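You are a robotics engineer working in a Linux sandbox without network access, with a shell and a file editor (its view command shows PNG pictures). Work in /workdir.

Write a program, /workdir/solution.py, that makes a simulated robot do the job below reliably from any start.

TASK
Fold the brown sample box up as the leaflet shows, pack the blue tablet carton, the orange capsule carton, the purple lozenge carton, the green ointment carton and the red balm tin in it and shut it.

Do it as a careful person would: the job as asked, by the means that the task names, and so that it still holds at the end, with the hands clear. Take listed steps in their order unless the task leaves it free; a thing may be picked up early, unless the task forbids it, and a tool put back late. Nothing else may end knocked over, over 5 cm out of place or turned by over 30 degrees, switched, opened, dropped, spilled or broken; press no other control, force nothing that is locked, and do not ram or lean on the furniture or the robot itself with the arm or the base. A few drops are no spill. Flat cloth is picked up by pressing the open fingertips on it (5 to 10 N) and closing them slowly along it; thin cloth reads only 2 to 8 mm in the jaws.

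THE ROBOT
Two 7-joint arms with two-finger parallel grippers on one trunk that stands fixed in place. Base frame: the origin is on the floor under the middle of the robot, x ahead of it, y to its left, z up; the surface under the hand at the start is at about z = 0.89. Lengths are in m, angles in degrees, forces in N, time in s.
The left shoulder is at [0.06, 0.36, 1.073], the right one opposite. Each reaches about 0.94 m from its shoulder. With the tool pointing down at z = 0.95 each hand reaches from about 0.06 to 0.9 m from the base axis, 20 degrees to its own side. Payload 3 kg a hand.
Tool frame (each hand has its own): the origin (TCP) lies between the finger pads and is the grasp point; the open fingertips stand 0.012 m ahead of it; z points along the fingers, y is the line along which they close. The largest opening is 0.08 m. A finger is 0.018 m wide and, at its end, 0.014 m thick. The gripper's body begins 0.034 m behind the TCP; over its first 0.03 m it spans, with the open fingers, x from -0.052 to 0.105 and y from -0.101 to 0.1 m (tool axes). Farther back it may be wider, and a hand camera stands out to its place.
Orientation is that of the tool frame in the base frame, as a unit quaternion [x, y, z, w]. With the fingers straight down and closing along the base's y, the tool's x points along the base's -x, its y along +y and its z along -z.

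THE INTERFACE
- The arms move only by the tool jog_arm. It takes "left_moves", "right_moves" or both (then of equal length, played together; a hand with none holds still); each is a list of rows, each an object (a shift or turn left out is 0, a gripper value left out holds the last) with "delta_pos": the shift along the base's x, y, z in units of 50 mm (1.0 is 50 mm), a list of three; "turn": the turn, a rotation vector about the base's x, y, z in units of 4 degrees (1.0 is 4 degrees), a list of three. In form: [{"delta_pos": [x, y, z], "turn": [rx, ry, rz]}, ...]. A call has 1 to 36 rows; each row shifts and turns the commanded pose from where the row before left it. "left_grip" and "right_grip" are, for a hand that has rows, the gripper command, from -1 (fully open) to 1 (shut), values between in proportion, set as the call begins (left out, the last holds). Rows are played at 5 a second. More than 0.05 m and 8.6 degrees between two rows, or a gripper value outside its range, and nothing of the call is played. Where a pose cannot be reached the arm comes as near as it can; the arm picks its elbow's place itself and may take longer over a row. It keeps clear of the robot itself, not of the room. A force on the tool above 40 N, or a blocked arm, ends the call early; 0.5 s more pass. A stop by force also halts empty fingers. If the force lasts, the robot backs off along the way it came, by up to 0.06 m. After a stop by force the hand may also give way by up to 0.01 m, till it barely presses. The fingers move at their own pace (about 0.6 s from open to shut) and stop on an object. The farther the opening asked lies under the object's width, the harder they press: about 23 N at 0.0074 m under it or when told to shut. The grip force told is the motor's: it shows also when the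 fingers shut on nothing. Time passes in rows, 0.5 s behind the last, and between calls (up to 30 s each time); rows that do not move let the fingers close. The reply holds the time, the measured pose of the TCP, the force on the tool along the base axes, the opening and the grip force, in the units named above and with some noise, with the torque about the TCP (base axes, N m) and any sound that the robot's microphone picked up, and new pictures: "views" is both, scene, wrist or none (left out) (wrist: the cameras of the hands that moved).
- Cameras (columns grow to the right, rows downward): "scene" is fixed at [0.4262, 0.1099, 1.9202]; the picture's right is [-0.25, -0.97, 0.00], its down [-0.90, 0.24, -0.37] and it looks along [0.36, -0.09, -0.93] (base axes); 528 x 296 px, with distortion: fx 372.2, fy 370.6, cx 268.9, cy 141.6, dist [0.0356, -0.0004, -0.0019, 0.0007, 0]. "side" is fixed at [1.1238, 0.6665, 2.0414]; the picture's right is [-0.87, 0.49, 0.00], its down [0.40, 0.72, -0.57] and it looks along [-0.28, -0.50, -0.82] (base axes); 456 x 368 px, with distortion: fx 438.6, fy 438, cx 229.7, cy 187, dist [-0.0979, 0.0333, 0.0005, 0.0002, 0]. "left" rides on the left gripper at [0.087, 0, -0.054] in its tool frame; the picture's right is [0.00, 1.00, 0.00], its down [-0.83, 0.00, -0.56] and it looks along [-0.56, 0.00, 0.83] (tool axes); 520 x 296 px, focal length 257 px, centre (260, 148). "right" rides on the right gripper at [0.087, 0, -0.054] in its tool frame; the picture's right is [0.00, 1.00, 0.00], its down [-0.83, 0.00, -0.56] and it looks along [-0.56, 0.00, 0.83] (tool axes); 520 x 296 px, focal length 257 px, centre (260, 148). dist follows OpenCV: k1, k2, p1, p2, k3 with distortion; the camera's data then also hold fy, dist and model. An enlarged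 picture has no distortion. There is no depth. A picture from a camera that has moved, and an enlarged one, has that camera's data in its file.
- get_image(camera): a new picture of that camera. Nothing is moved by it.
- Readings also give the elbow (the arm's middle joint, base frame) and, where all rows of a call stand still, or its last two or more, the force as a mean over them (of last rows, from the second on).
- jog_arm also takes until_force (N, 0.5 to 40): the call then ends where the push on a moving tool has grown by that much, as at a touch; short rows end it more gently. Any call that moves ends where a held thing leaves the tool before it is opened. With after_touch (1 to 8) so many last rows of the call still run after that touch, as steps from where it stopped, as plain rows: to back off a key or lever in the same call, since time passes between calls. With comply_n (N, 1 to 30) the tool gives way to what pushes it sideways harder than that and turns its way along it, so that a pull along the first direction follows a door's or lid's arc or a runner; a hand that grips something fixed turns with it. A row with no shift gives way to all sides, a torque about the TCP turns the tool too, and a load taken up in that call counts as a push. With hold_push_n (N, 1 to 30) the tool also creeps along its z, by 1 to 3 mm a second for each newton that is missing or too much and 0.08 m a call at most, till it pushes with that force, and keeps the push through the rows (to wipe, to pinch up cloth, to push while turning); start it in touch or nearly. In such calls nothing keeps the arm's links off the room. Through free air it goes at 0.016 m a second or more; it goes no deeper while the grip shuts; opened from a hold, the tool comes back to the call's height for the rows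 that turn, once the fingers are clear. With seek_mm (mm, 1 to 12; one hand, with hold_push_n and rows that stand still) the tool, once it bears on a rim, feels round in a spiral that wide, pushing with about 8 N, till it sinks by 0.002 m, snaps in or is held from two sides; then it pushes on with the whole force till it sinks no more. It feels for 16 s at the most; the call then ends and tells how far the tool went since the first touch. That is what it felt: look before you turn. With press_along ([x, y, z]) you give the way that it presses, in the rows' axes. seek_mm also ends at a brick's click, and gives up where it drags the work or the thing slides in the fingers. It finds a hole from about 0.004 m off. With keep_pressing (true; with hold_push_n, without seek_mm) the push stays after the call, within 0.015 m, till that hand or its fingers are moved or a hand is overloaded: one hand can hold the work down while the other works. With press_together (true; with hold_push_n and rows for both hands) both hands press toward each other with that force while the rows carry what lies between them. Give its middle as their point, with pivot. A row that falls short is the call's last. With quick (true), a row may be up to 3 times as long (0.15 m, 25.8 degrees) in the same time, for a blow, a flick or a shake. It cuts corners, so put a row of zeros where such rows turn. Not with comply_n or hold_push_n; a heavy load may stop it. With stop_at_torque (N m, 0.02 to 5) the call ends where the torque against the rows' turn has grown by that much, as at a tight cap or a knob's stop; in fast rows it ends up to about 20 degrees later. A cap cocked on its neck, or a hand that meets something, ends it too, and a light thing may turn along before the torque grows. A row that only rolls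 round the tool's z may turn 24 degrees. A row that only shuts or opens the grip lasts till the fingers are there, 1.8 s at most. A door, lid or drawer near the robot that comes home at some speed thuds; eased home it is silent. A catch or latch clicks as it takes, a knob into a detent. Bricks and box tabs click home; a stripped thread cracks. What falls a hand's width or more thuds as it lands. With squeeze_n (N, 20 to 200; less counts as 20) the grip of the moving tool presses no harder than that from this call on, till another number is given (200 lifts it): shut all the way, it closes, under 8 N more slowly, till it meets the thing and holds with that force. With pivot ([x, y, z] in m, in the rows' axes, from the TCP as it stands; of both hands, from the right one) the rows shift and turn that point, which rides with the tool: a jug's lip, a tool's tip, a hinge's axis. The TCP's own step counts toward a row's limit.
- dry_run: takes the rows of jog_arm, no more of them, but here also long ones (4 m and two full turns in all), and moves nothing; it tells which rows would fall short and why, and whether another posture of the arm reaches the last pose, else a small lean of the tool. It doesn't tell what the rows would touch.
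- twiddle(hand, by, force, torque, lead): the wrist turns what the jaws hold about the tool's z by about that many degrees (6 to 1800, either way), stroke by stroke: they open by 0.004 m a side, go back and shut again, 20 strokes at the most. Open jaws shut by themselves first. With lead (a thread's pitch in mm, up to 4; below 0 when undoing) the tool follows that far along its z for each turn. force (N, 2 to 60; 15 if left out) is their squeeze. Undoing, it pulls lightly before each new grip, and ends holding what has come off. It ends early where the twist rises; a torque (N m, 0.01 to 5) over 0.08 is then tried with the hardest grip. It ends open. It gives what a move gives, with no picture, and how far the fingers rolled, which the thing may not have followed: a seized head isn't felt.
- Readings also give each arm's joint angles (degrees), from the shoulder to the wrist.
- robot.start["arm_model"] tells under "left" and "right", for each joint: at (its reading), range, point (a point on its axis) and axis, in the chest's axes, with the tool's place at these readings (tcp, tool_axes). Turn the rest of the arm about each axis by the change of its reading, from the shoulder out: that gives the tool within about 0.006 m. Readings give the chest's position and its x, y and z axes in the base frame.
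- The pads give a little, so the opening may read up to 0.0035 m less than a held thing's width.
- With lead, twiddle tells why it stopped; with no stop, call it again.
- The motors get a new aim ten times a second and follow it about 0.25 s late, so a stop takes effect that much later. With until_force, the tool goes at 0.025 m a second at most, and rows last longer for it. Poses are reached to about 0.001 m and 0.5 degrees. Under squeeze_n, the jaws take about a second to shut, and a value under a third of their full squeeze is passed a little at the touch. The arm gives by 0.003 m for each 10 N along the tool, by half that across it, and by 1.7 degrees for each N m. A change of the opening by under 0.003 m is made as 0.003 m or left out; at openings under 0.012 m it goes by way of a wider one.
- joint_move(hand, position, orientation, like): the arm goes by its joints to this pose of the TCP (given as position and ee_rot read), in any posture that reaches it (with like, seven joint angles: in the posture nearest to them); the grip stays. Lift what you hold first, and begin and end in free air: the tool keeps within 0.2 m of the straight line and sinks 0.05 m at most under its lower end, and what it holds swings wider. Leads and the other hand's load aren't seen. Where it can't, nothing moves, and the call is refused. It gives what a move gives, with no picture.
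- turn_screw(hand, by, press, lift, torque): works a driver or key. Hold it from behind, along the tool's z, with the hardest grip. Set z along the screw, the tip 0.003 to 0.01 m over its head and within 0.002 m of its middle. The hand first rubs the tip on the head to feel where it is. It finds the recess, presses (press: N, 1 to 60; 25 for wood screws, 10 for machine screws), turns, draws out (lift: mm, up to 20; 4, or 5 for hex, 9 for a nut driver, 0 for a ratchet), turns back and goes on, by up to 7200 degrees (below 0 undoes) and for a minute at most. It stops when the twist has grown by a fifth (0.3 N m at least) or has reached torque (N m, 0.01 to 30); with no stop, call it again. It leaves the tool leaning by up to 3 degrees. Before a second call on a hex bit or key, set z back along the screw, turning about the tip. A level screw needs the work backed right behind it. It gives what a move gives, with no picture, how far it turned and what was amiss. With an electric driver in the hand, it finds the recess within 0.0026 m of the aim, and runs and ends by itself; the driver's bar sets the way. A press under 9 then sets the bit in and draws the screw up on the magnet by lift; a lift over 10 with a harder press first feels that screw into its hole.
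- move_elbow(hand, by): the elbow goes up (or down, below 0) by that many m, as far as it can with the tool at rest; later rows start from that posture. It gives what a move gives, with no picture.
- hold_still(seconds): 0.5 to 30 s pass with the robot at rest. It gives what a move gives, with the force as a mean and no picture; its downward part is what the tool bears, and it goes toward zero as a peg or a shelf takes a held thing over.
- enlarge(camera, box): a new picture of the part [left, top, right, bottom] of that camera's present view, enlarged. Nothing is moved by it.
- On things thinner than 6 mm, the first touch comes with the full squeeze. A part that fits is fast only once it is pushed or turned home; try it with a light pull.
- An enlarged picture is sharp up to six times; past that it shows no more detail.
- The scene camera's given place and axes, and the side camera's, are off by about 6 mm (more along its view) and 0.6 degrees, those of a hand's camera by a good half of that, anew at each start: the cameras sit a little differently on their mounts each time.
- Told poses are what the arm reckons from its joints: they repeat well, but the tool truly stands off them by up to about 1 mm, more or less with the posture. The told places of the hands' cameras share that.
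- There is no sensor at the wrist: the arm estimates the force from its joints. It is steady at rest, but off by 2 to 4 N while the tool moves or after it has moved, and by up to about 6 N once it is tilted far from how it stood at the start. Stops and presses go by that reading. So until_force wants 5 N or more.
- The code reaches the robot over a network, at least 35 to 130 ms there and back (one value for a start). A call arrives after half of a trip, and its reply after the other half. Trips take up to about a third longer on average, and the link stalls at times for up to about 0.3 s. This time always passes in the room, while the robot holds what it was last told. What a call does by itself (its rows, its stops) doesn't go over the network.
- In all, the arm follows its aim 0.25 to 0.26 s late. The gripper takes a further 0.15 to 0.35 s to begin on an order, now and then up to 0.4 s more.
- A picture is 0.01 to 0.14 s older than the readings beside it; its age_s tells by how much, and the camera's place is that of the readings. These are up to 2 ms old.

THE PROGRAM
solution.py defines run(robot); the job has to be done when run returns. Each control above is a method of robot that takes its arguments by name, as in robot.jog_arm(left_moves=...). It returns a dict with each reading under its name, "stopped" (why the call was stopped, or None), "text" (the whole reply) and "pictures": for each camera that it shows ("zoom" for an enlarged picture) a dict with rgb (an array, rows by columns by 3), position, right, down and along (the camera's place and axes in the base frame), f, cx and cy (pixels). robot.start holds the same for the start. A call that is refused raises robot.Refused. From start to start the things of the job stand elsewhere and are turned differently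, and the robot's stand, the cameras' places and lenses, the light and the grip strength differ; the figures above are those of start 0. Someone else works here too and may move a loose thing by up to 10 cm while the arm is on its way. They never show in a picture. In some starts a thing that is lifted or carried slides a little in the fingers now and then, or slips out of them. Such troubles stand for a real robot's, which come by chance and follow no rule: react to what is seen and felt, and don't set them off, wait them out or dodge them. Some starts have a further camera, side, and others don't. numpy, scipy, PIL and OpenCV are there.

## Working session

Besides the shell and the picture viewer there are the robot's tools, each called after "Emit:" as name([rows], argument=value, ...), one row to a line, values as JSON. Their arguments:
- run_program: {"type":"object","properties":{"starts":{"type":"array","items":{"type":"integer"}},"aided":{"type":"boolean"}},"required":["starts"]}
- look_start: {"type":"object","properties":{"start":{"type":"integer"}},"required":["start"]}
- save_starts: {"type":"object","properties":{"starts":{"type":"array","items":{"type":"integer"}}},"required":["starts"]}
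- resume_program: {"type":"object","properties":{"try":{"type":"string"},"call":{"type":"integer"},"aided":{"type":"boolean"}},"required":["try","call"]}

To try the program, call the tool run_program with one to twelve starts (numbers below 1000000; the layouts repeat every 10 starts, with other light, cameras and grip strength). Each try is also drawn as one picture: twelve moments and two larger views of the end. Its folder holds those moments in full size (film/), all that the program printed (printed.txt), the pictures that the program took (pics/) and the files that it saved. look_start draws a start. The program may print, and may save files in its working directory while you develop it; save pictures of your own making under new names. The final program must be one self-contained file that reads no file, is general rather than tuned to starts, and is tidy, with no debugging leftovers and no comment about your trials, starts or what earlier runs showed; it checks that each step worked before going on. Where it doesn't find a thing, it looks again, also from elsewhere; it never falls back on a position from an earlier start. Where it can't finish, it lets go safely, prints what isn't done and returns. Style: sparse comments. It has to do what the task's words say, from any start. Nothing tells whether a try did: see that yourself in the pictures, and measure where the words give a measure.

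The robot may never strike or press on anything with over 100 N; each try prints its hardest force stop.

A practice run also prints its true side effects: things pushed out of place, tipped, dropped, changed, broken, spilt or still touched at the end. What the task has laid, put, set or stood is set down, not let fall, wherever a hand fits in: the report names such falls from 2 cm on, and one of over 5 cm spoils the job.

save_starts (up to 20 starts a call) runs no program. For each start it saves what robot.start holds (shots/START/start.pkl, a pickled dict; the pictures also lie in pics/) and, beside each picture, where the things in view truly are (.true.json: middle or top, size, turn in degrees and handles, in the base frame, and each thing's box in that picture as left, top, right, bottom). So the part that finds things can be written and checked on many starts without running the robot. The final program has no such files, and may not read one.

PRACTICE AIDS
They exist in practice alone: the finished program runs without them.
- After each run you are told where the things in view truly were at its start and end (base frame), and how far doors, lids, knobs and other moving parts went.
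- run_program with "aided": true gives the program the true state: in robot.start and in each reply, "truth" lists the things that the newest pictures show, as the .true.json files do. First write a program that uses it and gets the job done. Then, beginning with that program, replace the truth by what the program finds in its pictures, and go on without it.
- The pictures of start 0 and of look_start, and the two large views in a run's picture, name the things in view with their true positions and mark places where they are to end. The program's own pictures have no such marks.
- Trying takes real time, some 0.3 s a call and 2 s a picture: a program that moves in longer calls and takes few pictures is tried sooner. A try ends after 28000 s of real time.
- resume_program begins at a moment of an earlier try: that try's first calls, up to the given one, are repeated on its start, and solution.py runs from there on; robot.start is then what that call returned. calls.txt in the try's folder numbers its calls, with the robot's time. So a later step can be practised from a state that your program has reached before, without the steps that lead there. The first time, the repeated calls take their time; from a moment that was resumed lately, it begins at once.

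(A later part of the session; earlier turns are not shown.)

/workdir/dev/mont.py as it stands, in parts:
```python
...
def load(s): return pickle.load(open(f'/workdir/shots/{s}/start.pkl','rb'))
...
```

```bash
cd /workdir; cat src/50_fold.py
```

```text
HALF_U, HALF_V, WALL = 96.5, 74.0, 47.0
WORK = Place(0.62, 0.04, 0)
PACKING = Place(0.625, -0.08, 0)


def leaning(hand, lean):
    """Fingers tilted toward the box from the hand's own side, closing along u, camera on top."""
    return aim(-SIDE[hand] * sin(lean) * V - cos(lean) * W, -SIDE[hand] * V)


def lid_axes(angle):
    """The lid's hinge, its direction and its outward normal when it has been pushed up by that angle."""
    back = min(angle * 0.92, 90)
    hinge = HALF_V * V + 1.5 * W + WALL * (cos(back) * V + sin(back) * W)
    return hinge, cos(angle) * V + sin(angle) * W, sin(angle) * V - cos(angle) * W


class Job:
    def __init__(self, robot):
        self.rig = Rig(robot)
        self.box = None

    def pressing(self, hand, pose, depth):
        """The pose pushed into the table; the arm gives outward under load, which is offset here."""
        p, R = pose
        outward = unit([p[0] - 0.06, p[1] - 0.36 * SIDE[hand], 0])
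        return p - (W * depth + outward * 0.15 * max(depth, 0)) / 1000, R

    def holder(self, hand, spot, depth):
        u, v, R = spot
        return self.pressing(hand, self.box.tip(np.array([u, v, 2 + 9 * abs(R[2, 0])]), R), depth)

    def let_go(self, hand):
        self.rig.move(hand, [self.rig.shifted(hand, 12 * W)], step=8)
        self.rig.move(hand, [self.rig.shifted(hand, 25 * W - 60 * self.rig.goal[hand][1][:, 2])])

    def park(self, *hands):
        self.rig.travel({h: (np.array([0.55, 0.04 + 0.36 * SIDE[h], 1.12]), leaning(h, 30)) for h in hands}, clear=130)

    def hold(self, helper, spot, hand, pose, gap):
        """Bring both hands to their places and pin the card down with the helper's fingertips."""
        self.rig.travel({hand: pose, helper: self.holder(helper, spot, -40)}, {hand: gap, helper: 0})
        self.press(helper, lambda depth: self.holder(helper, spot, depth), 25)

    def press(self, hand, pose_at, force):
        """Press with about that force. Gives the depth that it took."""
        rig = self.rig
        rig.move(hand, [pose_at(-6)], step=20)
        free = rig.force(hand)[2]
        rig.move(hand, [pose_at(9)], step=5)
        depth = np.clip(9 * force / max(rig.force(hand)[2] - free, 1), 9, 16)
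        rig.move(hand, [pose_at(depth)], step=5)
        return depth

    def fold_panel(self, hand, hinge, out, cam, length, over, spot):
        """Lift a flat panel by its edge, fold it over to the angle `over` and let the crease set."""
        rig, box, helper = self.rig, self.box, other(hand)
        hinge = np.array([*hinge, 0.0])
        heel_at = length + 4 - 80

        def rolled(roll):
            return aim(sin(roll) * out - cos(roll) * W, cam)

        def across(roll):
            return cos(roll) * out + sin(roll) * W

        def heel(roll, gap, depth):
            mid = hinge + out * heel_at + W * (3 + max(0, 12 * sin(roll))) + across(roll) * gap / 2
            return self.pressing(hand, box.tip(mid, rolled(roll + 0.5 * (depth > 5))), depth)

        def toe(s, w, roll=-3):
            return box.tip(hinge + out * s + W * w - across(roll) * 40, rolled(roll))

        def face(angle, r):
            return np.array([r * cos(angle) + 1.5 * sin(angle), 1.5 + r * sin(angle) - 1.5 * cos(angle)])

        def span(angle):
            roll = 0
            for _ in range(12):
                d = face(angle, length) - [heel_at, 3 + max(0, 12 * sin(roll))]
                roll = np.degrees(np.arctan2(d[1], d[0])) - 0.25
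            return roll, np.linalg.norm(d)

        # One finger presses inside the crease, the other grips the cut edge, and the hand rolls.
        self.hold(helper, spot, hand, heel(-1.8, 80, -30), 80)
        press = self.press(hand, lambda depth: heel(-1.8, 80, depth), 21)
        rig.move(hand, [heel(-1.8, 74, press)], 62, squeeze_n=20)
        gap = rig.grip(hand, 62, 20) + 1
        LOG(self, 'sq', hand)
        found = hinge + out * ((box.local(rig.pose(hand)[0]) - hinge) @ out + gap / 2 - length)
        print('found', found - hinge)
        hinge, heel_at = hinge + out * (heel_at + 37 + gap / 2 - length), length - gap
        roll, gap = span(25)
        rig.move(hand, [heel(*span(a), press) for a in range(5, 26, 5)], gap - 7)
        LOG(self, 's1', hand)
        rig.move(hand, [heel(roll, gap, 4), heel(roll, gap, -4)], step=6)
        rig.move(hand, [heel(roll, 76, -4)] * 2, 80)
        # The edge now stands clear of the table, and the pad carries it on round.
        hinge = found
        rig.sync(hand)
        for start, below, stop in ((7, 4.2, 37), (15, 10, 82)):
            rig.move(hand, [toe(length + 7, 14), toe(length + 6, face(start, length)[1] - below)], step=12)
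            LOG(self, 'open', hand)
            rig.move(hand, [toe(*face(a, length) - [3, below]) for a in np.arange(start, stop + 1, 5)], step=5)
            LOG(self, 's2', hand)
        rig.move(hand, [toe(*face(a, length - 12)) for a in np.linspace(90, over, 10)], step=5)
        rig.wait(10)
        LOG(self, 'over', hand)
        rig.move(hand, [toe(*face(a, length - 12)) for a in np.linspace(over, 80, 6)]
                 + [toe(length / 2, length - 10), toe(length / 2, length + 25)], step=15)
        LOG(self, 'off', hand)

    def fold_sides(self):
        rig = self.rig
        self.fold_panel('right', (-HALF_U, 10), -U, -V, WALL, 148, (0, 175, leaning('left', 45)))
        self.let_go('left')
        self.locate()
        held = np.array([-HALF_U, -10, WALL - 22])
        rig.travel({'right': self.box.tip(held, aim(-W, -V))}, {'right': 40}, clear=80)
        rig.grip('right', 0)
        LOG(self, 'pinch', 'right')
        rig.move('right', [WORK.tip(held, aim(-W, -V))], step=10, swing=2)
        rig.grip('right', 30)
        rig.move('right', [rig.shifted('right', 60 * W)], step=20)
        self.park('right')
        self.locate()
        self.fold_panel('left', (HALF_U, -10), U, V, WALL, 148, (0, -152, leaning('right', 45)))

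    def fold_ears(self, hand, over):
        """The right hand turns the front ears in, the left hand the back ones."""
        rig, helper, end = self.rig, other(hand), SIDE[hand]

        def swung(side, angle, w=22):
            along = cos(angle) * end * V - sin(angle) * side * U
            return self.box.tip(np.array([side * HALF_U, end * 70.5, w]) + 41 * along, aim(-W, along))

        self.hold(helper, (0, -end * 163 + 11, leaning(helper, 45)), hand, swung(-1, 0, 80), 44)
        for side in (-1, 1):
            rig.travel({hand: swung(side, 0)}, {hand: 44}, clear=80)
            rig.grip(hand, 0)
            LOG(self, 'ear pinch', hand)
            rig.move(hand, [swung(side, a) for a in np.linspace(0, over, 20)[1:]])
            rig.wait(10)
            LOG(self, 'ear over', hand)
            print(rig.state[hand + '_joint angles'])
            rig.move(hand, [swung(side, a) for a in np.linspace(over, 85, 9)[1:]])
            rig.grip(hand, 20)
            rig.move(hand, [rig.shifted(hand, 55 * W)], step=20)
            LOG(self, 'ear off', hand)
        self.let_go(helper)

    def roll_front_wall(self):
        """Tip the box to get a finger under the front wall, roll that over the ears and pinch it home."""
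        rig, box = self.rig, self.box
        held = aim(-sin(20) * V - cos(20) * W, V)

        def holding(pitch, depth=0):
            R = turn(U, -pitch)
            p = R @ np.array([-HALF_U, 20 - HALF_V, 27]) + HALF_V * V
            return self.pressing('left', box.tip(p, R @ held), depth)

        def outside(u, wall, top, inner, r):
            p, angle = np.array([u, -HALF_V, 1.5]), 0
            for bend, length in ((wall, WALL), (top, 7), (inner, r)):
                angle += bend
                p = p + length * (sin(angle) * W - cos(angle) * V)
            return p, -sin(angle) * V - cos(angle) * W

        def pushing(angle, lean=50, off=0):
            past = max(angle - 90, 0)
            p, back = outside(-77, angle - past, 0.75 * past, 0.25 * past, 33)
            R = leaning('right', lean)
            return box.tip(p + back * (1.5 + off + 9 * abs(back @ R[:, 0])), R)

        def astride(inner_pad, gap):
            return box.tip(np.asarray(inner_pad) - gap / 2 * V, aim(-W, -U))

        def nudging(wall, top, inner, off=0):
            p, back = outside(48, wall, top, inner, 38)
            return astride(p + back * (1.5 + off) - 14 * V, 46)

        rig.travel({'left': holding(0), 'right': box.tip(np.array([-77, -200, 9]), leaning('right', 50))},
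                   {'left': 36, 'right': 0}, clear=80)
        rig.grip('left', 0)
        LOG(self, 'pinch', 'left')
        rig.move('left', [holding(a) for a in (3, 6, 9)])
        LOG(self, 'pitched', 'right')
        rig.move('right', [box.tip(np.array([-77, -164, 9]), leaning('right', 50))], step=10)
        rig.go({'left': [holding(a) for a in (6, 3, 0)], 'right': [pushing(a) for a in (13, 17, 22)]})
        rig.move('left', [holding(0, 8)], step=4)
        LOG(self, 'down', 'right')
        rig.move('right', [pushing(a) for a in range(25, 201, 5)])
        LOG(self, 'over', 'right', ['right', 'left'])
        rig.wait(6)
        rig.move('right', [pushing(a) for a in np.linspace(200, 80, 9)[1:]] + [pushing(80, 50, 35)])
        LOG(self, 'off', 'right', ['right', 'left'])

        rig.travel({'right': nudging(45, 45, 8, 12)}, {'right': 46}, clear=120)
        LOG(self, 'near', 'right', ['right', 'left'])
        rig.move('right', [nudging(a, 50, 8) for a in range(45, 91, 5)], step=6)
        LOG(self, 'up', 'right', ['right', 'left'])
        rig.move('right', [nudging(90, 65, 10), astride([48, -41, 52], 46), astride([48, -38, 32], 46)], step=4)
        LOG(self, 'in', 'right', ['right', 'left'])
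        SHOT(self, 'f1', 'right')
        for a in (40, 52, 64, 76):
            pad = np.array([48, -66 + 35 * cos(a), 48.5 - 35 * sin(a)])
            rig.move('right', [astride(pad, pad[1] + 77)], pad[1] + 77)
            LOG(self, 'a%d' % a, 'right', ['right', 'left'])
        rig.move('right', [astride([48, -65.5, 14], 10)], 0)
        rig.wait(2)
        LOG(self, 'click', 'right', ['right', 'left'])
        print(rig.state['text'][:400])
        SHOT(self, 'f2', 'right')
        rig.move('left', [holding(0)], step=4)
        rig.go({h: [rig.goal[h]] for h in HANDS}, {h: 30 for h in HANDS})
        rig.go({h: [rig.shifted(h, 70 * W)] for h in HANDS}, step=20)

    def seat_tabs(self):
        def above(depth):
            return self.pressing('right', self.box.tip(np.array([0, -64, 50]), aim(-W, -V)), depth)

        self.rig.travel({'right': above(-20)}, {'right': 70}, clear=80)
        self.rig.move('right', [above(-4), above(16)], step=4)
        self.rig.wait(1)
        LOG(self, 'seat', 'right')
        self.rig.move('right', [above(-5), above(-40)], step=10)

    def carry_by_front_wall(self, place):
        rig = self.rig
        held = np.array([0, -70.5, 25]), aim(-W, -U)
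        rig.travel({'right': self.box.tip(*held)}, {'right': 36}, clear=80)
        rig.grip('right', 0)
        LOG(self, 'pinch', 'right')
        rig.move('right', [place.tip(*held)], step=12, swing=2)
        rig.grip('right', 30)
        rig.move('right', [rig.shifted('right', 60 * W)], step=20)

    def crease_flap(self):
        self.fold_panel('left', (45, 259), V, U, 40, 100, (-60, 225, aim(U - W, U)))
        self.let_go('right')

    def crease_wing(self, side):
        self.fold_panel('left', (side * 92, 215), side * U, V, 40, 157, (-side * 25, 141, aim(sin(25) * V - cos(25) * W, -V)))
        self.let_go('right')

    def behind_lid(self, angle, s):
        """The left fingertips against the outside of the lid, s from its hinge, with the lid at that angle."""
        hinge, along, out = lid_axes(angle)
        R = leaning('left', 50)
        if angle < 40:
            return self.box.tip(hinge + 138 * along + 1.5 * out - 9 * R[:, 0] + (138 - s) * R[:, 2], R)
        return self.box.tip(hinge + s * along + out * (1.5 + 9 * abs(out @ R[:, 0])), R)

    def raise_lid(self):
        """Tip the box to get a finger under the lid, and push the back wall up against the sides."""
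        rig, box = self.rig, self.box

        def holding(pitch, depth=0):
            R = turn(U, pitch)
            return self.pressing('right', box.tip(R @ np.array([0, 5, 25]) - 75.5 * V, R @ aim(-W, -U)), depth)

        def low(v):
            return box.tip(np.array([0, v, 10]), leaning('left', 50))

        rig.travel({'right': holding(0), 'left': low(305)}, {'right': 36, 'left': 0}, clear=80)
        rig.grip('right', 0)
        rig.move('right', [holding(a) for a in (2, 4, 6)])
        LOG(self, 'pitched', 'left', ['left', 'scene'])
        rig.move('left', [low(254)], step=10)
        LOG(self, 'under', 'left', ['left', 'scene'])
        rig.go({'right': [holding(a) for a in (4, 2, 0)], 'left': [self.behind_lid(a, 132) for a in (9, 11, 13)]})
        rig.move('right', [holding(0, 6)], step=3)
        LOG(self, 'down', 'left', ['left', 'scene'])
        rig.move('left', [self.behind_lid(a, np.interp(a, (13, 45), (132, 115))) for a in range(16, 101, 3)])
        LOG(self, 'up', 'left', ['left', 'right', 'scene'])
        SHOT(self, 'l1', 'side', P=(0, 60, 60))
        rig.wait(5)
        rig.move('left', [self.behind_lid(a, 115) for a in range(96, 39, -4)])
        rig.move('left', [rig.shifted('left', 70 * V)])
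        rig.move('right', [holding(0)], step=3)
        rig.grip('right', 30)
        rig.move('right', [rig.shifted('right', 60 * W)], step=20)

    def shut_lid(self):
        """The left hand cups the lid and backs the box while the right one tucks the flap in."""
        rig, box = self.rig, self.box
        R = leaning('right', 62)

        def ahead(v, w):
            """The right fingertips in front of the box, with their upper edge at v, w."""
            return box.tip(np.array([0, v, w]) - 9 * R[:, 0], R)

        def pinning(depth):
            return self.pressing('right', ahead(-70.5 + 18 * cos(62), 50 + 18 * sin(62)), depth)

        def cupping(angle, off=0, back=0):
            tilt = np.interp(angle, (60, 155, 165, 180), (52, 27, 27, 17))
            forward = sin(tilt) * W - cos(tilt) * V
            hinge, along, out = lid_axes(angle)
            p = hinge + np.interp(angle, (70, 145), (115, 70)) * along
            p = p + out * (1.5 + off + 7 * abs(out @ forward)) - 43 * forward
            heel = (p - 36 * forward) @ V - HALF_V - 1.5
            if angle > 145:
                p = p - along * heel / (along @ V) * np.interp(angle, (145, 155), (0, 1))
            return box.tip(p + back * V, aim(-sin(tilt) * V - cos(tilt) * W, -U))

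        def tucking(lid, flap, give):
            hinge, along, _ = lid_axes(lid)
            _, down, out = lid_axes(lid + flap)
            p = hinge + (138 - give) * along + 1.5 * out
            p = p + 40 * down + 11 * R[:, 0] if lid + flap < 242 else p + 29 * down
            return ahead(*p[1:])

        def where(tag):
            LOG(self, tag, 'right', ['left', 'right', 'scene'])
            print(self.box.local(things(rig.robot.get_image(camera='right'))['brown sample box']['centre']))

        rig.travel({'right': pinning(-25), 'left': cupping(52, back=45)}, {'right': 50, 'left': 72}, clear=130)
        self.press('right', pinning, 15)
        rig.move('left', [cupping(a) for a in range(51, 151, 3)], step=12)
        rig.wait(5)
        where('150')
        rig.move('right', [pinning(-6)], step=4)
        rig.move('right', [ahead(-110, 78), tucking(156, 53, -20)], step=12)
        rig.move('left', [cupping(a) for a in range(152, 159, 2)])
        where('158')
        SHOT(self, 's1', 'right')
        for flap, give in ((53, 0), (55, 4), (65, 5), (75, 5), (85, 5), (95, 5), (105, 5), (110, 5)):
            rig.move('right', [tucking(156.5, flap, give)], step=3)
            where('flap %d' % flap)
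        SHOT(self, 's2', 'right')
        rig.go({'left': [cupping(a) for a in (160, 162, 164)], 'right': [tucking(157.5, 110, 5), tucking(158.5, 109, 5), tucking(159.5, 108, 5)]})
        where('down')
        for a in (167, 170, 173):
            rig.move('left', [cupping(a)], step=2)
            where('push %d' % a)
        SHOT(self, 's3', 'right')
        for k in range(3):
            rig.move('right', [rig.shifted('right', -5 * V)], step=2)
            where('back')
        rig.move('right', [ahead(-130, 80)], step=8)
        SHOT(self, 's4', 'right')
        rig.move('left', [cupping(a) for a in (177, 180)], step=3)
        where('shut')
        SHOT(self, 's5', 'side', P=(0, 0, 60), half=0.15)
        rig.wait(10)
        rig.grip('left', 80)
        self.let_go('left')
        where('free')
```

```bash
cd /workdir; cat src/60_pack.py; cat src/aid.py; cat dev/b.sh; cat dev/r1.py; cat dev/r2.py
```

```text
class Sample:
    def __init__(self, name, size, hand, grasp, route):
        self.name, self.size, self.hand, self.grasp = name, np.array(size, float), hand, grasp
        self.route = [np.array([*spot, 3.0]) for spot in route]
        self.place, self.level = None, 0.0


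def samples():
    """Each is held `grasp` from its middle, lowered at the first spot, set down at the second, pushed to the third."""
    return [Sample('blue tablet carton', (72, 42, 19), 'right', 0, [(-36, 22), (-42, 29), (-62, 29)]),
            Sample('orange capsule carton', (72, 42, 19), 'right', 0, [(36, 22), (42, 29), (62, 29)]),
            Sample('purple lozenge carton', (66, 38, 18), 'left', 22, [(6, 1), (20, 1), (20, 32)]),
            Sample('green ointment carton', (95, 27, 20), 'left', 30, [(-20, 8), (-22, 8)]),
            Sample('red balm tin', (47, 47, 19), 'right', 0, [(38, -36), (38, -31)])]


STAGE = Place(0.70, 0.28, 0)


class Packing(Job):
    def grasp_pose(self, item, place, level, lean):
        z = sin(lean) * U - cos(lean) * W
        return place.tip(np.array([-item.grasp, 0, level + 7 + 7 * sin(lean)]), aim(z, U))

    def least_lean(self, item):
        for lean in (0, 15, 20, 25, 30, 35, 40, 45):
            if self.rig.stretch(item.hand, self.grasp_pose(item, item.place, item.level, lean)) < 0.712:
                break
        return lean

    def take(self, item):
        rig, hand = self.rig, item.hand
        self.find(item)
        lean = self.least_lean(item)
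        p, R = self.grasp_pose(item, item.place, item.level, lean)
        rig.travel({hand: (p - 0.07 * R[:, 2], R)}, {hand: item.size[1] + 20}, clear=110)
        SHOT(self, 'hover%d' % rig.state['clock'], hand)
        rig.move(hand, [(p - 0.025 * R[:, 2], R)], step=20)
        hit = rig.move(hand, [(p, R)], step=5, until_force=8)
        LOG(self, 'at %s lean %d hit %d' % (item.name, lean, hit), hand)
        width = rig.grip(hand, 0, 25)
        LOG(self, 'grip', hand)
        rig.move(hand, [rig.shifted(hand, 25 * W - 15 * sin(lean) * item.place.axes[:, 0])], step=10, holding=True)
        LOG(self, 'lift', hand)
        SHOT(self, 'held%d' % rig.state['clock'], hand)
        return lean

    def set_down(self, item, pose):
        rig, hand = self.rig, item.hand
        rig.move(hand, [(pose[0] - 0.004 * W, pose[1])], step=2, until_force=5, holding=True)
        LOG(self, 'down', hand)
        rig.grip(hand, item.size[1] + 5)
        rig.move(hand, [rig.shifted(hand, 28 * W)], step=10)

    def pack(self, item):
        rig, hand, box = self.rig, item.hand, self.box
        lean = self.take(item)
        if lean:
            rig.go({hand: rig.route(hand, self.grasp_pose(item, STAGE, 4, lean), 45)}, step=20, holding=True)
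            self.set_down(item, self.grasp_pose(item, STAGE, 0, lean))
            self.take(item)

        def at(spot, height):
            return self.grasp_pose(item, Place(*box.point(spot)[:2], box.yaw + 90 * SIDE[hand]), 3 + height, 0)

        rig.go({hand: rig.route(hand, at(item.route[0], 56), 78)}, step=25, holding=True)
        SHOT(self, 'over%d' % rig.state['clock'], hand)
        hit = rig.move(hand, [at(item.route[0], 4), at(item.route[1], 4)], step=5, until_force=7, holding=True)
        LOG(self, 'low hit %d' % hit, hand)
        self.set_down(item, at(item.route[1], 0))
        if len(item.route) > 2:
            start, end = item.route[1:]
            way = unit(end - start)
            reach = (item.size[1] / 2 + 14) * abs(way[0]) + (item.size[0] / 2 + 9) * abs(way[1])
            R = aim(-W, SIDE[hand] * V)
            behind = start - (reach + 6) * way
            rig.move(hand, [box.tip(behind + 35 * W, R)] * 3, 0)
            hit = rig.move(hand, [box.tip(behind + 6 * W, R), box.tip(end - reach * way + 6 * W, R),
                                  box.tip(end - (reach + 5) * way + 6 * W, R)], step=4, until_force=7)
            LOG(self, 'pushed hit %d' % hit, hand)
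        rig.move(hand, [rig.shifted(hand, 90 * W)], step=20)
        SHOT(self, 'after%d' % rig.state['clock'], hand)


# ---------------------------------------------------------------- dev only
from PIL import Image
np.set_printoptions(suppress=True, precision=4, linewidth=200)
SHORT={'left side':'Ns','right side':'Fs','left front ear':'NFe','right front ear':'FFe','left back ear':'NBe','right back ear':'FBe','front wall':'front','wall top':'top','inner wall':'inner','back wall':'back','lid':'lid','lid flap':'flap','left lid wing':'Nw','right lid wing':'Fw'}
def things(r): return {t['name'].replace('brown sample box ',''):t for t in r.get('truth') or []}
def angles(T): return ' '.join('%s=%.1f'%(SHORT[k],T[k]['now']) for k in SHORT if k in T and abs(T[k]['now'])>1.0)
VERBOSE=[1]
def LOG(job,tag,hand=None,cams=None):
    rig=job.rig; T={}
    if VERBOSE[0] or cams:
        for c in cams or [hand]: T.update(things(rig.robot.get_image(camera=c)))
    s='  %s t=%.0f'%(tag,rig.state['clock'])
    for h in ([hand,other(hand)] if hand else HANDS):
        p,R=rig.pose(h); q=job.box.local(p+0.012*R[:,2]); g=job.box.local(rig.goal[h][0]+0.012*rig.goal[h][1][:,2])
        s+=' | %s %s e%s F%s o%.1f g%.0f'%(h[0].upper(),q.round().astype(int),(q-g).round().astype(int),(rig.force(h)@job.box.axes).round().astype(int),rig.opening(h),rig.state[h+'_grip_force'])
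    print(s,'|',angles(T),' '.join(l for l in rig.state.get('text','').split('\n') if 'sound' in l.lower() or 'click' in l.lower())[:100])
PIV={'front wall':(0,-74),'back wall':(0,74),'left side':(-96.5,0),'right side':(96.5,0),'lid':(0,121),'wall top':(0,-121),'lid flap':(0,259),'left lid wing':(-92,190),'right lid wing':(92,190)}
def true_locate(job,cams=('scene','side','left','right')):
    T={}
    for c in cams:
        if c=='side' and 'side' not in job.rig.robot.start['pictures'] and not HAS_SIDE[0]: continue
        try: T.update(things(job.rig.robot.get_image(camera=c)))
        except job.rig.robot.Refused: HAS_SIDE[0]=0
    b=T['brown sample box']; A=[(0,0)];Q=[b['centre'][:2]]
    flat=lambda *ks: all(k in T and abs(T[k]['now'])<4 for k in ks)
    for k,ok in (('front wall',1),('back wall',1),('left side',1),('right side',1),('lid',flat('back wall')),('wall top',flat('front wall')),('lid flap',flat('back wall','lid')),('left lid wing',flat('back wall','lid')),('right lid wing',flat('back wall','lid'))):
        if k in T and ok: A.append(PIV[k]);Q.append(T[k]['pivot'][:2])
    A=np.array(A)/1000;Q=np.array(Q);a=A-A.mean(0);q=Q-Q.mean(0)
    yaw=np.degrees(np.arctan2((a[:,0]*q[:,1]-a[:,1]*q[:,0]).sum(),(a*q).sum())) if len(A)>2 else b['yaw']
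    yaw=np.clip(yaw,b['yaw']-.5,b['yaw']+.5)
    job.box=Place(*(Q.mean(0)-turn(W,yaw)[:2,:2]@A.mean(0)),yaw); job.T=T
    print('BOX',job.box.origin[:2],'%.1f'%yaw,'tilt',b['tilt'],angles(T))
HAS_SIDE=[1]
Job.locate=true_locate
CAM={}
def SHOT(job,name,cam='scene',P=(0,30,20),half=0.2):
    robot=job.rig.robot
    c=robot.get_image(camera=cam)['pictures'][cam]
    if cam in HANDS: Image.fromarray(c['rgb']).save(name+'.png'); return
    d=job.box.point(P)-c['position']; z=d@c['along']; x=c['cx']+c['f']*(d@c['right'])/z; y=c['cy']+c['f']*(d@c['down'])/z
    H,Wd=c['rgb'].shape[:2]; hw=min(c['f']*half/z,Wd/2); hh=hw*H/Wd
    x=np.clip(x,hw,Wd-hw); y=np.clip(y,hh,H-hh)
    Image.fromarray(robot.enlarge(camera=cam,box=[int(x-hw),int(y-hh),int(x+hw),int(y+hh)])['pictures']['zoom']['rgb']).save(name+'.png')

class Ears:
    def __init__(s,r): s._r=r; s.start=r.start; s.Refused=r.Refused
    def __getattr__(s,n):
        f=getattr(s._r,n)
        def g(**k):
            o=f(**k)
            for l in o.get('text','').split('\n'):
                if n not in('get_image','enlarge') and l.strip() and not l.startswith(('left','right','clock','chest','truth')): print('   !',n,l[:200])
            return o
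        return g
_init=Job.__init__
Job.__init__=lambda s,r:_init(s,Ears(r))

def true_find(job,item):
    T={}
    for c in ('scene','side',item.hand): T.update(things(job.rig.robot.get_image(camera=c)))
    t=T[item.name]; want=0 if item.hand=='left' else -90
    yaw=want if 'tin' in item.name else (t['yaw']-want+90)%180-90+want
    item.place=Place(*t['centre'][:2],yaw); item.level=(t['foot_top_z'][0]-TABLE)*1000
    print('ITEM',item.name,t['centre'],t['yaw'],t['tilt'],job.box.local(t['centre']).round(1))
Job.find=true_find
#!/bin/bash
# dev build: src/[0-9]*.py + aid + run file
cd /workdir; cat src/[0-9]*.py src/aid.py dev/$1 > solution.py; python3 -c "import ast;ast.parse(open('solution.py').read())"
def run(robot):
    j=Job(robot); j.locate()
    j.fold_sides(); j.let_go('right'); j.locate()
    j.fold_ears('left',144); j.locate()
    j.fold_ears('right',144); j.park(*HANDS); j.locate()
    SHOT(j,'a'); SHOT(j,'b','side')
def run(robot):
    j=Job(robot); rig=j.rig
    T={}
    for c in ('scene','left','right'): T.update(things(robot.get_image(camera=c)))
    b=T['brown sample box']; box=j.box=Place(*b['centre'][:2],0)
    def lookpose(h,lean,dist,w,x=None):
        R=leaning(h,lean) if x is None else aim(-W,x)
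        return box.point(np.array([0,62+SIDE[h]*dist,w])),R
    rig.travel({h:lookpose(h,0,250,200,SIDE[h]*V) for h in HANDS},{h:80 for h in HANDS},clear=200)
    for h in HANDS: robot.get_image(camera=h)
    rig.travel({h:lookpose(h,0,170,170,-U) for h in HANDS},clear=200)
    for h in HANDS: robot.get_image(camera=h)
    rig.travel({h:lookpose(h,58,260,230) for h in HANDS},clear=200)
    j.locate()
    import pickle; pickle.dump(j.T,open('truth.pkl','wb'))
    if abs(b['yaw'])<2:
        rig.travel({'right':(np.array([0.55,-0.4,1.15]),aim(-W,-U))},clear=200)
        for v in (190,-30):
            rig.travel({'left':(box.point([0,v,230]),leaning('left',34))},clear=200)
            robot.get_image(camera='left')
            for x in (100,260):
                for y in (20,110,200): robot.enlarge(camera='left',box=[x,y,x+160,y+91])
```

```bash
cd /workdir; python3 - <<'E'
import json,glob
for s in range(10):
    T={}
    for f in glob.glob(f'shots/{s}/pics/*.true.json'):
        d=json.load(open(f))
        L=d if isinstance(d,list) else d.get('things',d)
        for t in L: T[t['name']]=t
    print(s,' | '.join('%s (%.2f,%.2f) %s y%.0f'%(k[:14],*t['centre'][:2],[round(x*1000) for x in t.get('size',[])],t.get('yaw',0)) for k,t in T.items() if 'centre' in t and not k.startswith('brown sample box ')))
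E
ls runs | tail -15; ls runs/038_start10/pics | head -40
```

```text
0 brown sample b (0.69,-0.04) [193, 148, 3] y12 | blue tablet ca (0.65,-0.34) [72, 42, 19] y-91 | orange capsule (0.73,-0.34) [72, 42, 19] y-91 | purple lozenge (0.94,0.30) [66, 38, 18] y-166 | green ointment (0.96,0.22) [95, 27, 20] y-166 | red balm tin (0.80,-0.34) [47, 47, 19] y-91 | steel sample t (0.73,-0.34) [140, 240, 12] y-91
1 brown sample b (0.67,0.01) [193, 148, 3] y13 | blue tablet ca (0.71,-0.33) [72, 42, 19] y-88 | orange capsule (0.78,-0.32) [72, 42, 19] y-88 | purple lozenge (0.92,0.28) [66, 38, 18] y-165 | green ointment (0.94,0.20) [95, 27, 20] y-165 | red balm tin (0.86,-0.32) [47, 47, 19] y-88
2 brown sample b (0.69,-0.02) [193, 148, 3] y12 | blue tablet ca (0.60,-0.33) [72, 42, 19] y-80 | orange capsule (0.68,-0.32) [72, 42, 19] y-80 | purple lozenge (0.91,0.28) [66, 38, 18] y-166 | green ointment (0.93,0.19) [95, 27, 20] y-166 | red balm tin (0.75,-0.30) [47, 47, 19] y-80 | steel sample t (0.68,-0.32) [140, 240, 12] y-80
3 brown sample b (0.65,-0.01) [193, 148, 3] y-19 | blue tablet ca (0.61,-0.30) [72, 42, 19] y-106 | orange capsule (0.69,-0.32) [72, 42, 19] y-106 | purple lozenge (0.93,0.25) [66, 38, 18] y-158 | green ointment (0.96,0.17) [95, 27, 20] y-158 | red balm tin (0.76,-0.34) [47, 47, 19] y-106
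4 brown sample b (0.71,-0.03) [193, 148, 3] y11 | blue tablet ca (0.61,-0.34) [72, 42, 19] y-86 | orange capsule (0.69,-0.34) [72, 42, 19] y-86 | purple lozenge (0.94,0.29) [66, 38, 18] y-156 | green ointment (0.97,0.21) [95, 27, 20] y-156 | red balm tin (0.76,-0.34) [47, 47, 19] y-86 | steel sample t (0.69,-0.34) [140, 240, 12] y-86
5 brown sample b (0.67,-0.02) [193, 148, 3] y12 | blue tablet ca (0.62,-0.29) [72, 42, 19] y-108 | orange capsule (0.69,-0.32) [72, 42, 19] y-108 | purple lozenge (0.92,0.29) [66, 38, 18] y-171 | green ointment (0.93,0.21) [95, 27, 20] y-171 | red balm tin (0.76,-0.34) [47, 47, 19] y-108 | steel sample t (0.69,-0.32) [140, 240, 12] y-108
6 brown sample b (0.68,0.00) [193, 148, 3] y18 | blue tablet ca (0.61,-0.30) [72, 42, 19] y-108 | orange capsule (0.68,-0.33) [72, 42, 19] y-108 | purple lozenge (0.94,0.24) [66, 38, 18] y171 | green ointment (0.92,0.16) [95, 27, 20] y171 | red balm tin (0.75,-0.35) [47, 47, 19] y-108
7 brown sample b (0.67,-0.04) [193, 148, 3] y-13 | blue tablet ca (0.64,-0.35) [72, 42, 19] y-79 | orange capsule (0.72,-0.33) [72, 42, 19] y-79 | purple lozenge (0.98,0.24) [66, 38, 18] y159 | green ointment (0.95,0.16) [95, 27, 20] y159 | red balm tin (0.79,-0.32) [47, 47, 19] y-79 | steel sample t (0.72,-0.33) [140, 240, 12] y-79
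8 brown sample b (0.65,-0.02) [193, 148, 3] y1 | blue tablet ca (0.63,-0.31) [72, 42, 19] y-94 | orange capsule (0.70,-0.31) [72, 42, 19] y-94 | purple lozenge (0.97,0.20) [66, 38, 18] y170 | green ointment (0.96,0.12) [95, 27, 20] y170 | red balm tin (0.78,-0.32) [47, 47, 19] y-94
9 brown sample b (0.68,0.01) [193, 148, 3] y7 | blue tablet ca (0.67,-0.30) [72, 42, 19] y-89 | orange capsule (0.75,-0.30) [72, 42, 19] y-89 | purple lozenge (0.95,0.22) [66, 38, 18] y-179 | green ointment (0.95,0.13) [95, 27, 20] y-179 | red balm tin (0.82,-0.30) [47, 47, 19] y-89 | steel sample t (0.75,-0.30) [140, 240, 12] y-89
033_start4
034_start4
035_start4
036_start4
037_start4
038_start10
038_start11
038_start12
038_start13
038_start14
038_start15
038_start16
038_start17
038_start18
038_start19
000_left.json
000_left.png
000_right.json
000_right.png
000_scene.json
000_scene.png
000_side.json
000_side.png
001_scene.json
001_scene.png
002_left.json
002_left.png
003_right.json
003_right.png
005_left.json
005_left.png
006_right.json
006_right.png
009_left.json
009_left.png
010_right.json
010_right.png
012_scene.json
012_scene.png
013_side.json
013_side.png
014_left.json
014_left.png
015_right.json
015_right.png
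```

View /workdir/start0/pics/000_scene.png

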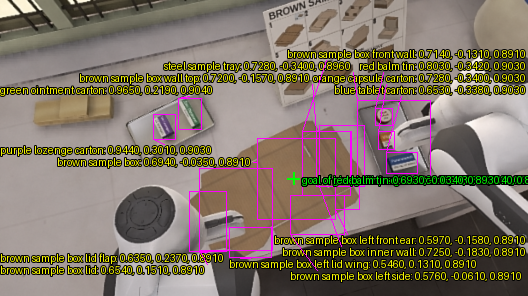

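```bash
cd /workdir; cat > dev/ortho.py <<'E'
import json,sys,cv2,numpy as np
def cam(path):
    c=json.load(open(path[:-4]+'.json')); c['rgb']=cv2.imread(path)[:,:,::-1].copy(); return c
def proj(c,P):
    d=P-np.array(c['position']); z=d@np.array(c['along']); x=d@np.array(c['right'])/z; y=d@np.array(c['down'])/z
    k1,k2,p1,p2,k3=c.get('dist') or [0]*5; r=x*x+y*y; g=1+k1*r+k2*r*r+k3*r**3
    x,y=x*g+2*p1*x*y+p2*(r+2*x*x),y*g+p1*(r+2*y*y)+2*p2*x*y
    return np.stack([c['cx']+c['f']*x,c['cy']+c.get('fy',c['f'])*y],-1)
def ortho(c,x0,x1,y0,y1,res,z=0.89):
    X,Y=np.meshgrid(np.arange(x1,x0,-res),np.arange(y1,y0,-res),indexing='ij')
    p=proj(c,np.stack([X,Y,X*0+z],-1)).astype(np.float32)
    return cv2.remap(c['rgb'],p[...,0],p[...,1],cv2.INTER_CUBIC)
if __name__=='__main__':
    T=[]
    for s in range(10,20):
        c=cam(f'runs/038_start{s}/pics/012_scene.png'); o=ortho(c,0.45,1.15,-0.7,0.9,0.0025)
        for y in np.arange(-0.6,0.9,0.2):
            for x in np.arange(0.5,1.15,0.1): cv2.circle(o,(int((0.9-y)/0.0025),int((1.15-x)/0.0025)),1,(255,0,0),-1)
        T.append(o)
    cv2.imwrite('view/s.png',np.vstack([np.hstack(T[i:i+2]) for i in range(0,10,2)])[:,:,::-1])
E
python3 dev/ortho.py; cat runs/038_start10/pics/012_scene.json
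```

```text
{"position": [0.6665, -0.1195, 1.9801], "right": [0.2857, -0.9583, 0.0], "down": [-0.9493, -0.283, -0.1366], "along": [0.1309, 0.039, -0.9906], "f": 301.4, "cx": 268.9, "cy": 141.6, "fy": 300.1, "dist": [0.0356, -0.0004, -0.0019, 0.0007, 0], "model": "radial", "age_s": 0.067}Traceback (most recent call last):
  File "/workdir/dev/ortho.py", line 16, in <module>
    c=cam(f'runs/038_start{s}/pics/012_scene.png'); o=ortho(c,0.45,1.15,-0.7,0.9,0.0025)
  File "/workdir/dev/ortho.py", line 3, in cam
    c=json.load(open(path[:-4]+'.json')); c['rgb']=cv2.imread(path)[:,:,::-1].copy(); return c
                ~~~~^^^^^^^^^^^^^^^^^^^
FileNotFoundError: [Errno 2] No such file or directory: 'runs/038_start11/pics/012_scene.json'
```

View /workdir/view/s.png

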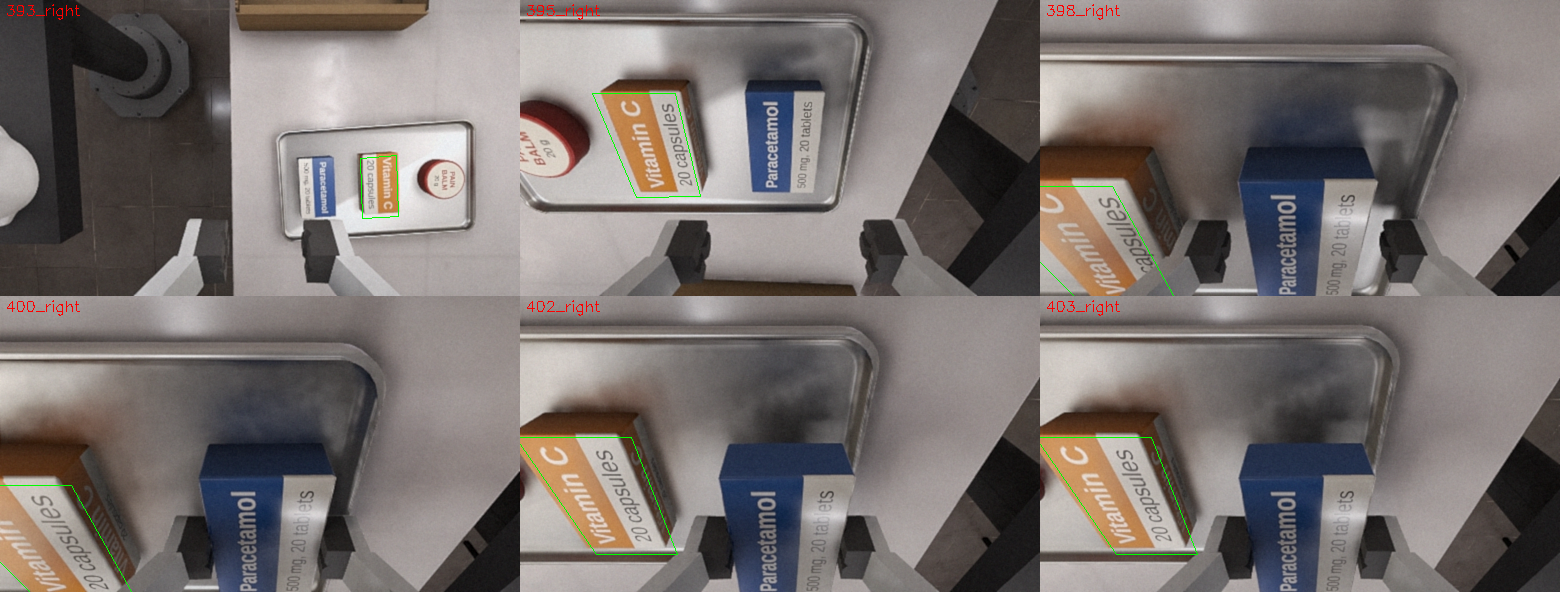

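```bash
cd /workdir; sed -i "s#c=cam(f'runs/038_start{s}/pics/012_scene.png')#import glob; c=cam(sorted(glob.glob(f'runs/038_start{s}/pics/*_scene.png'))[-1])#" dev/ortho.py; python3 dev/ortho.py
```

```text
(no output)
```

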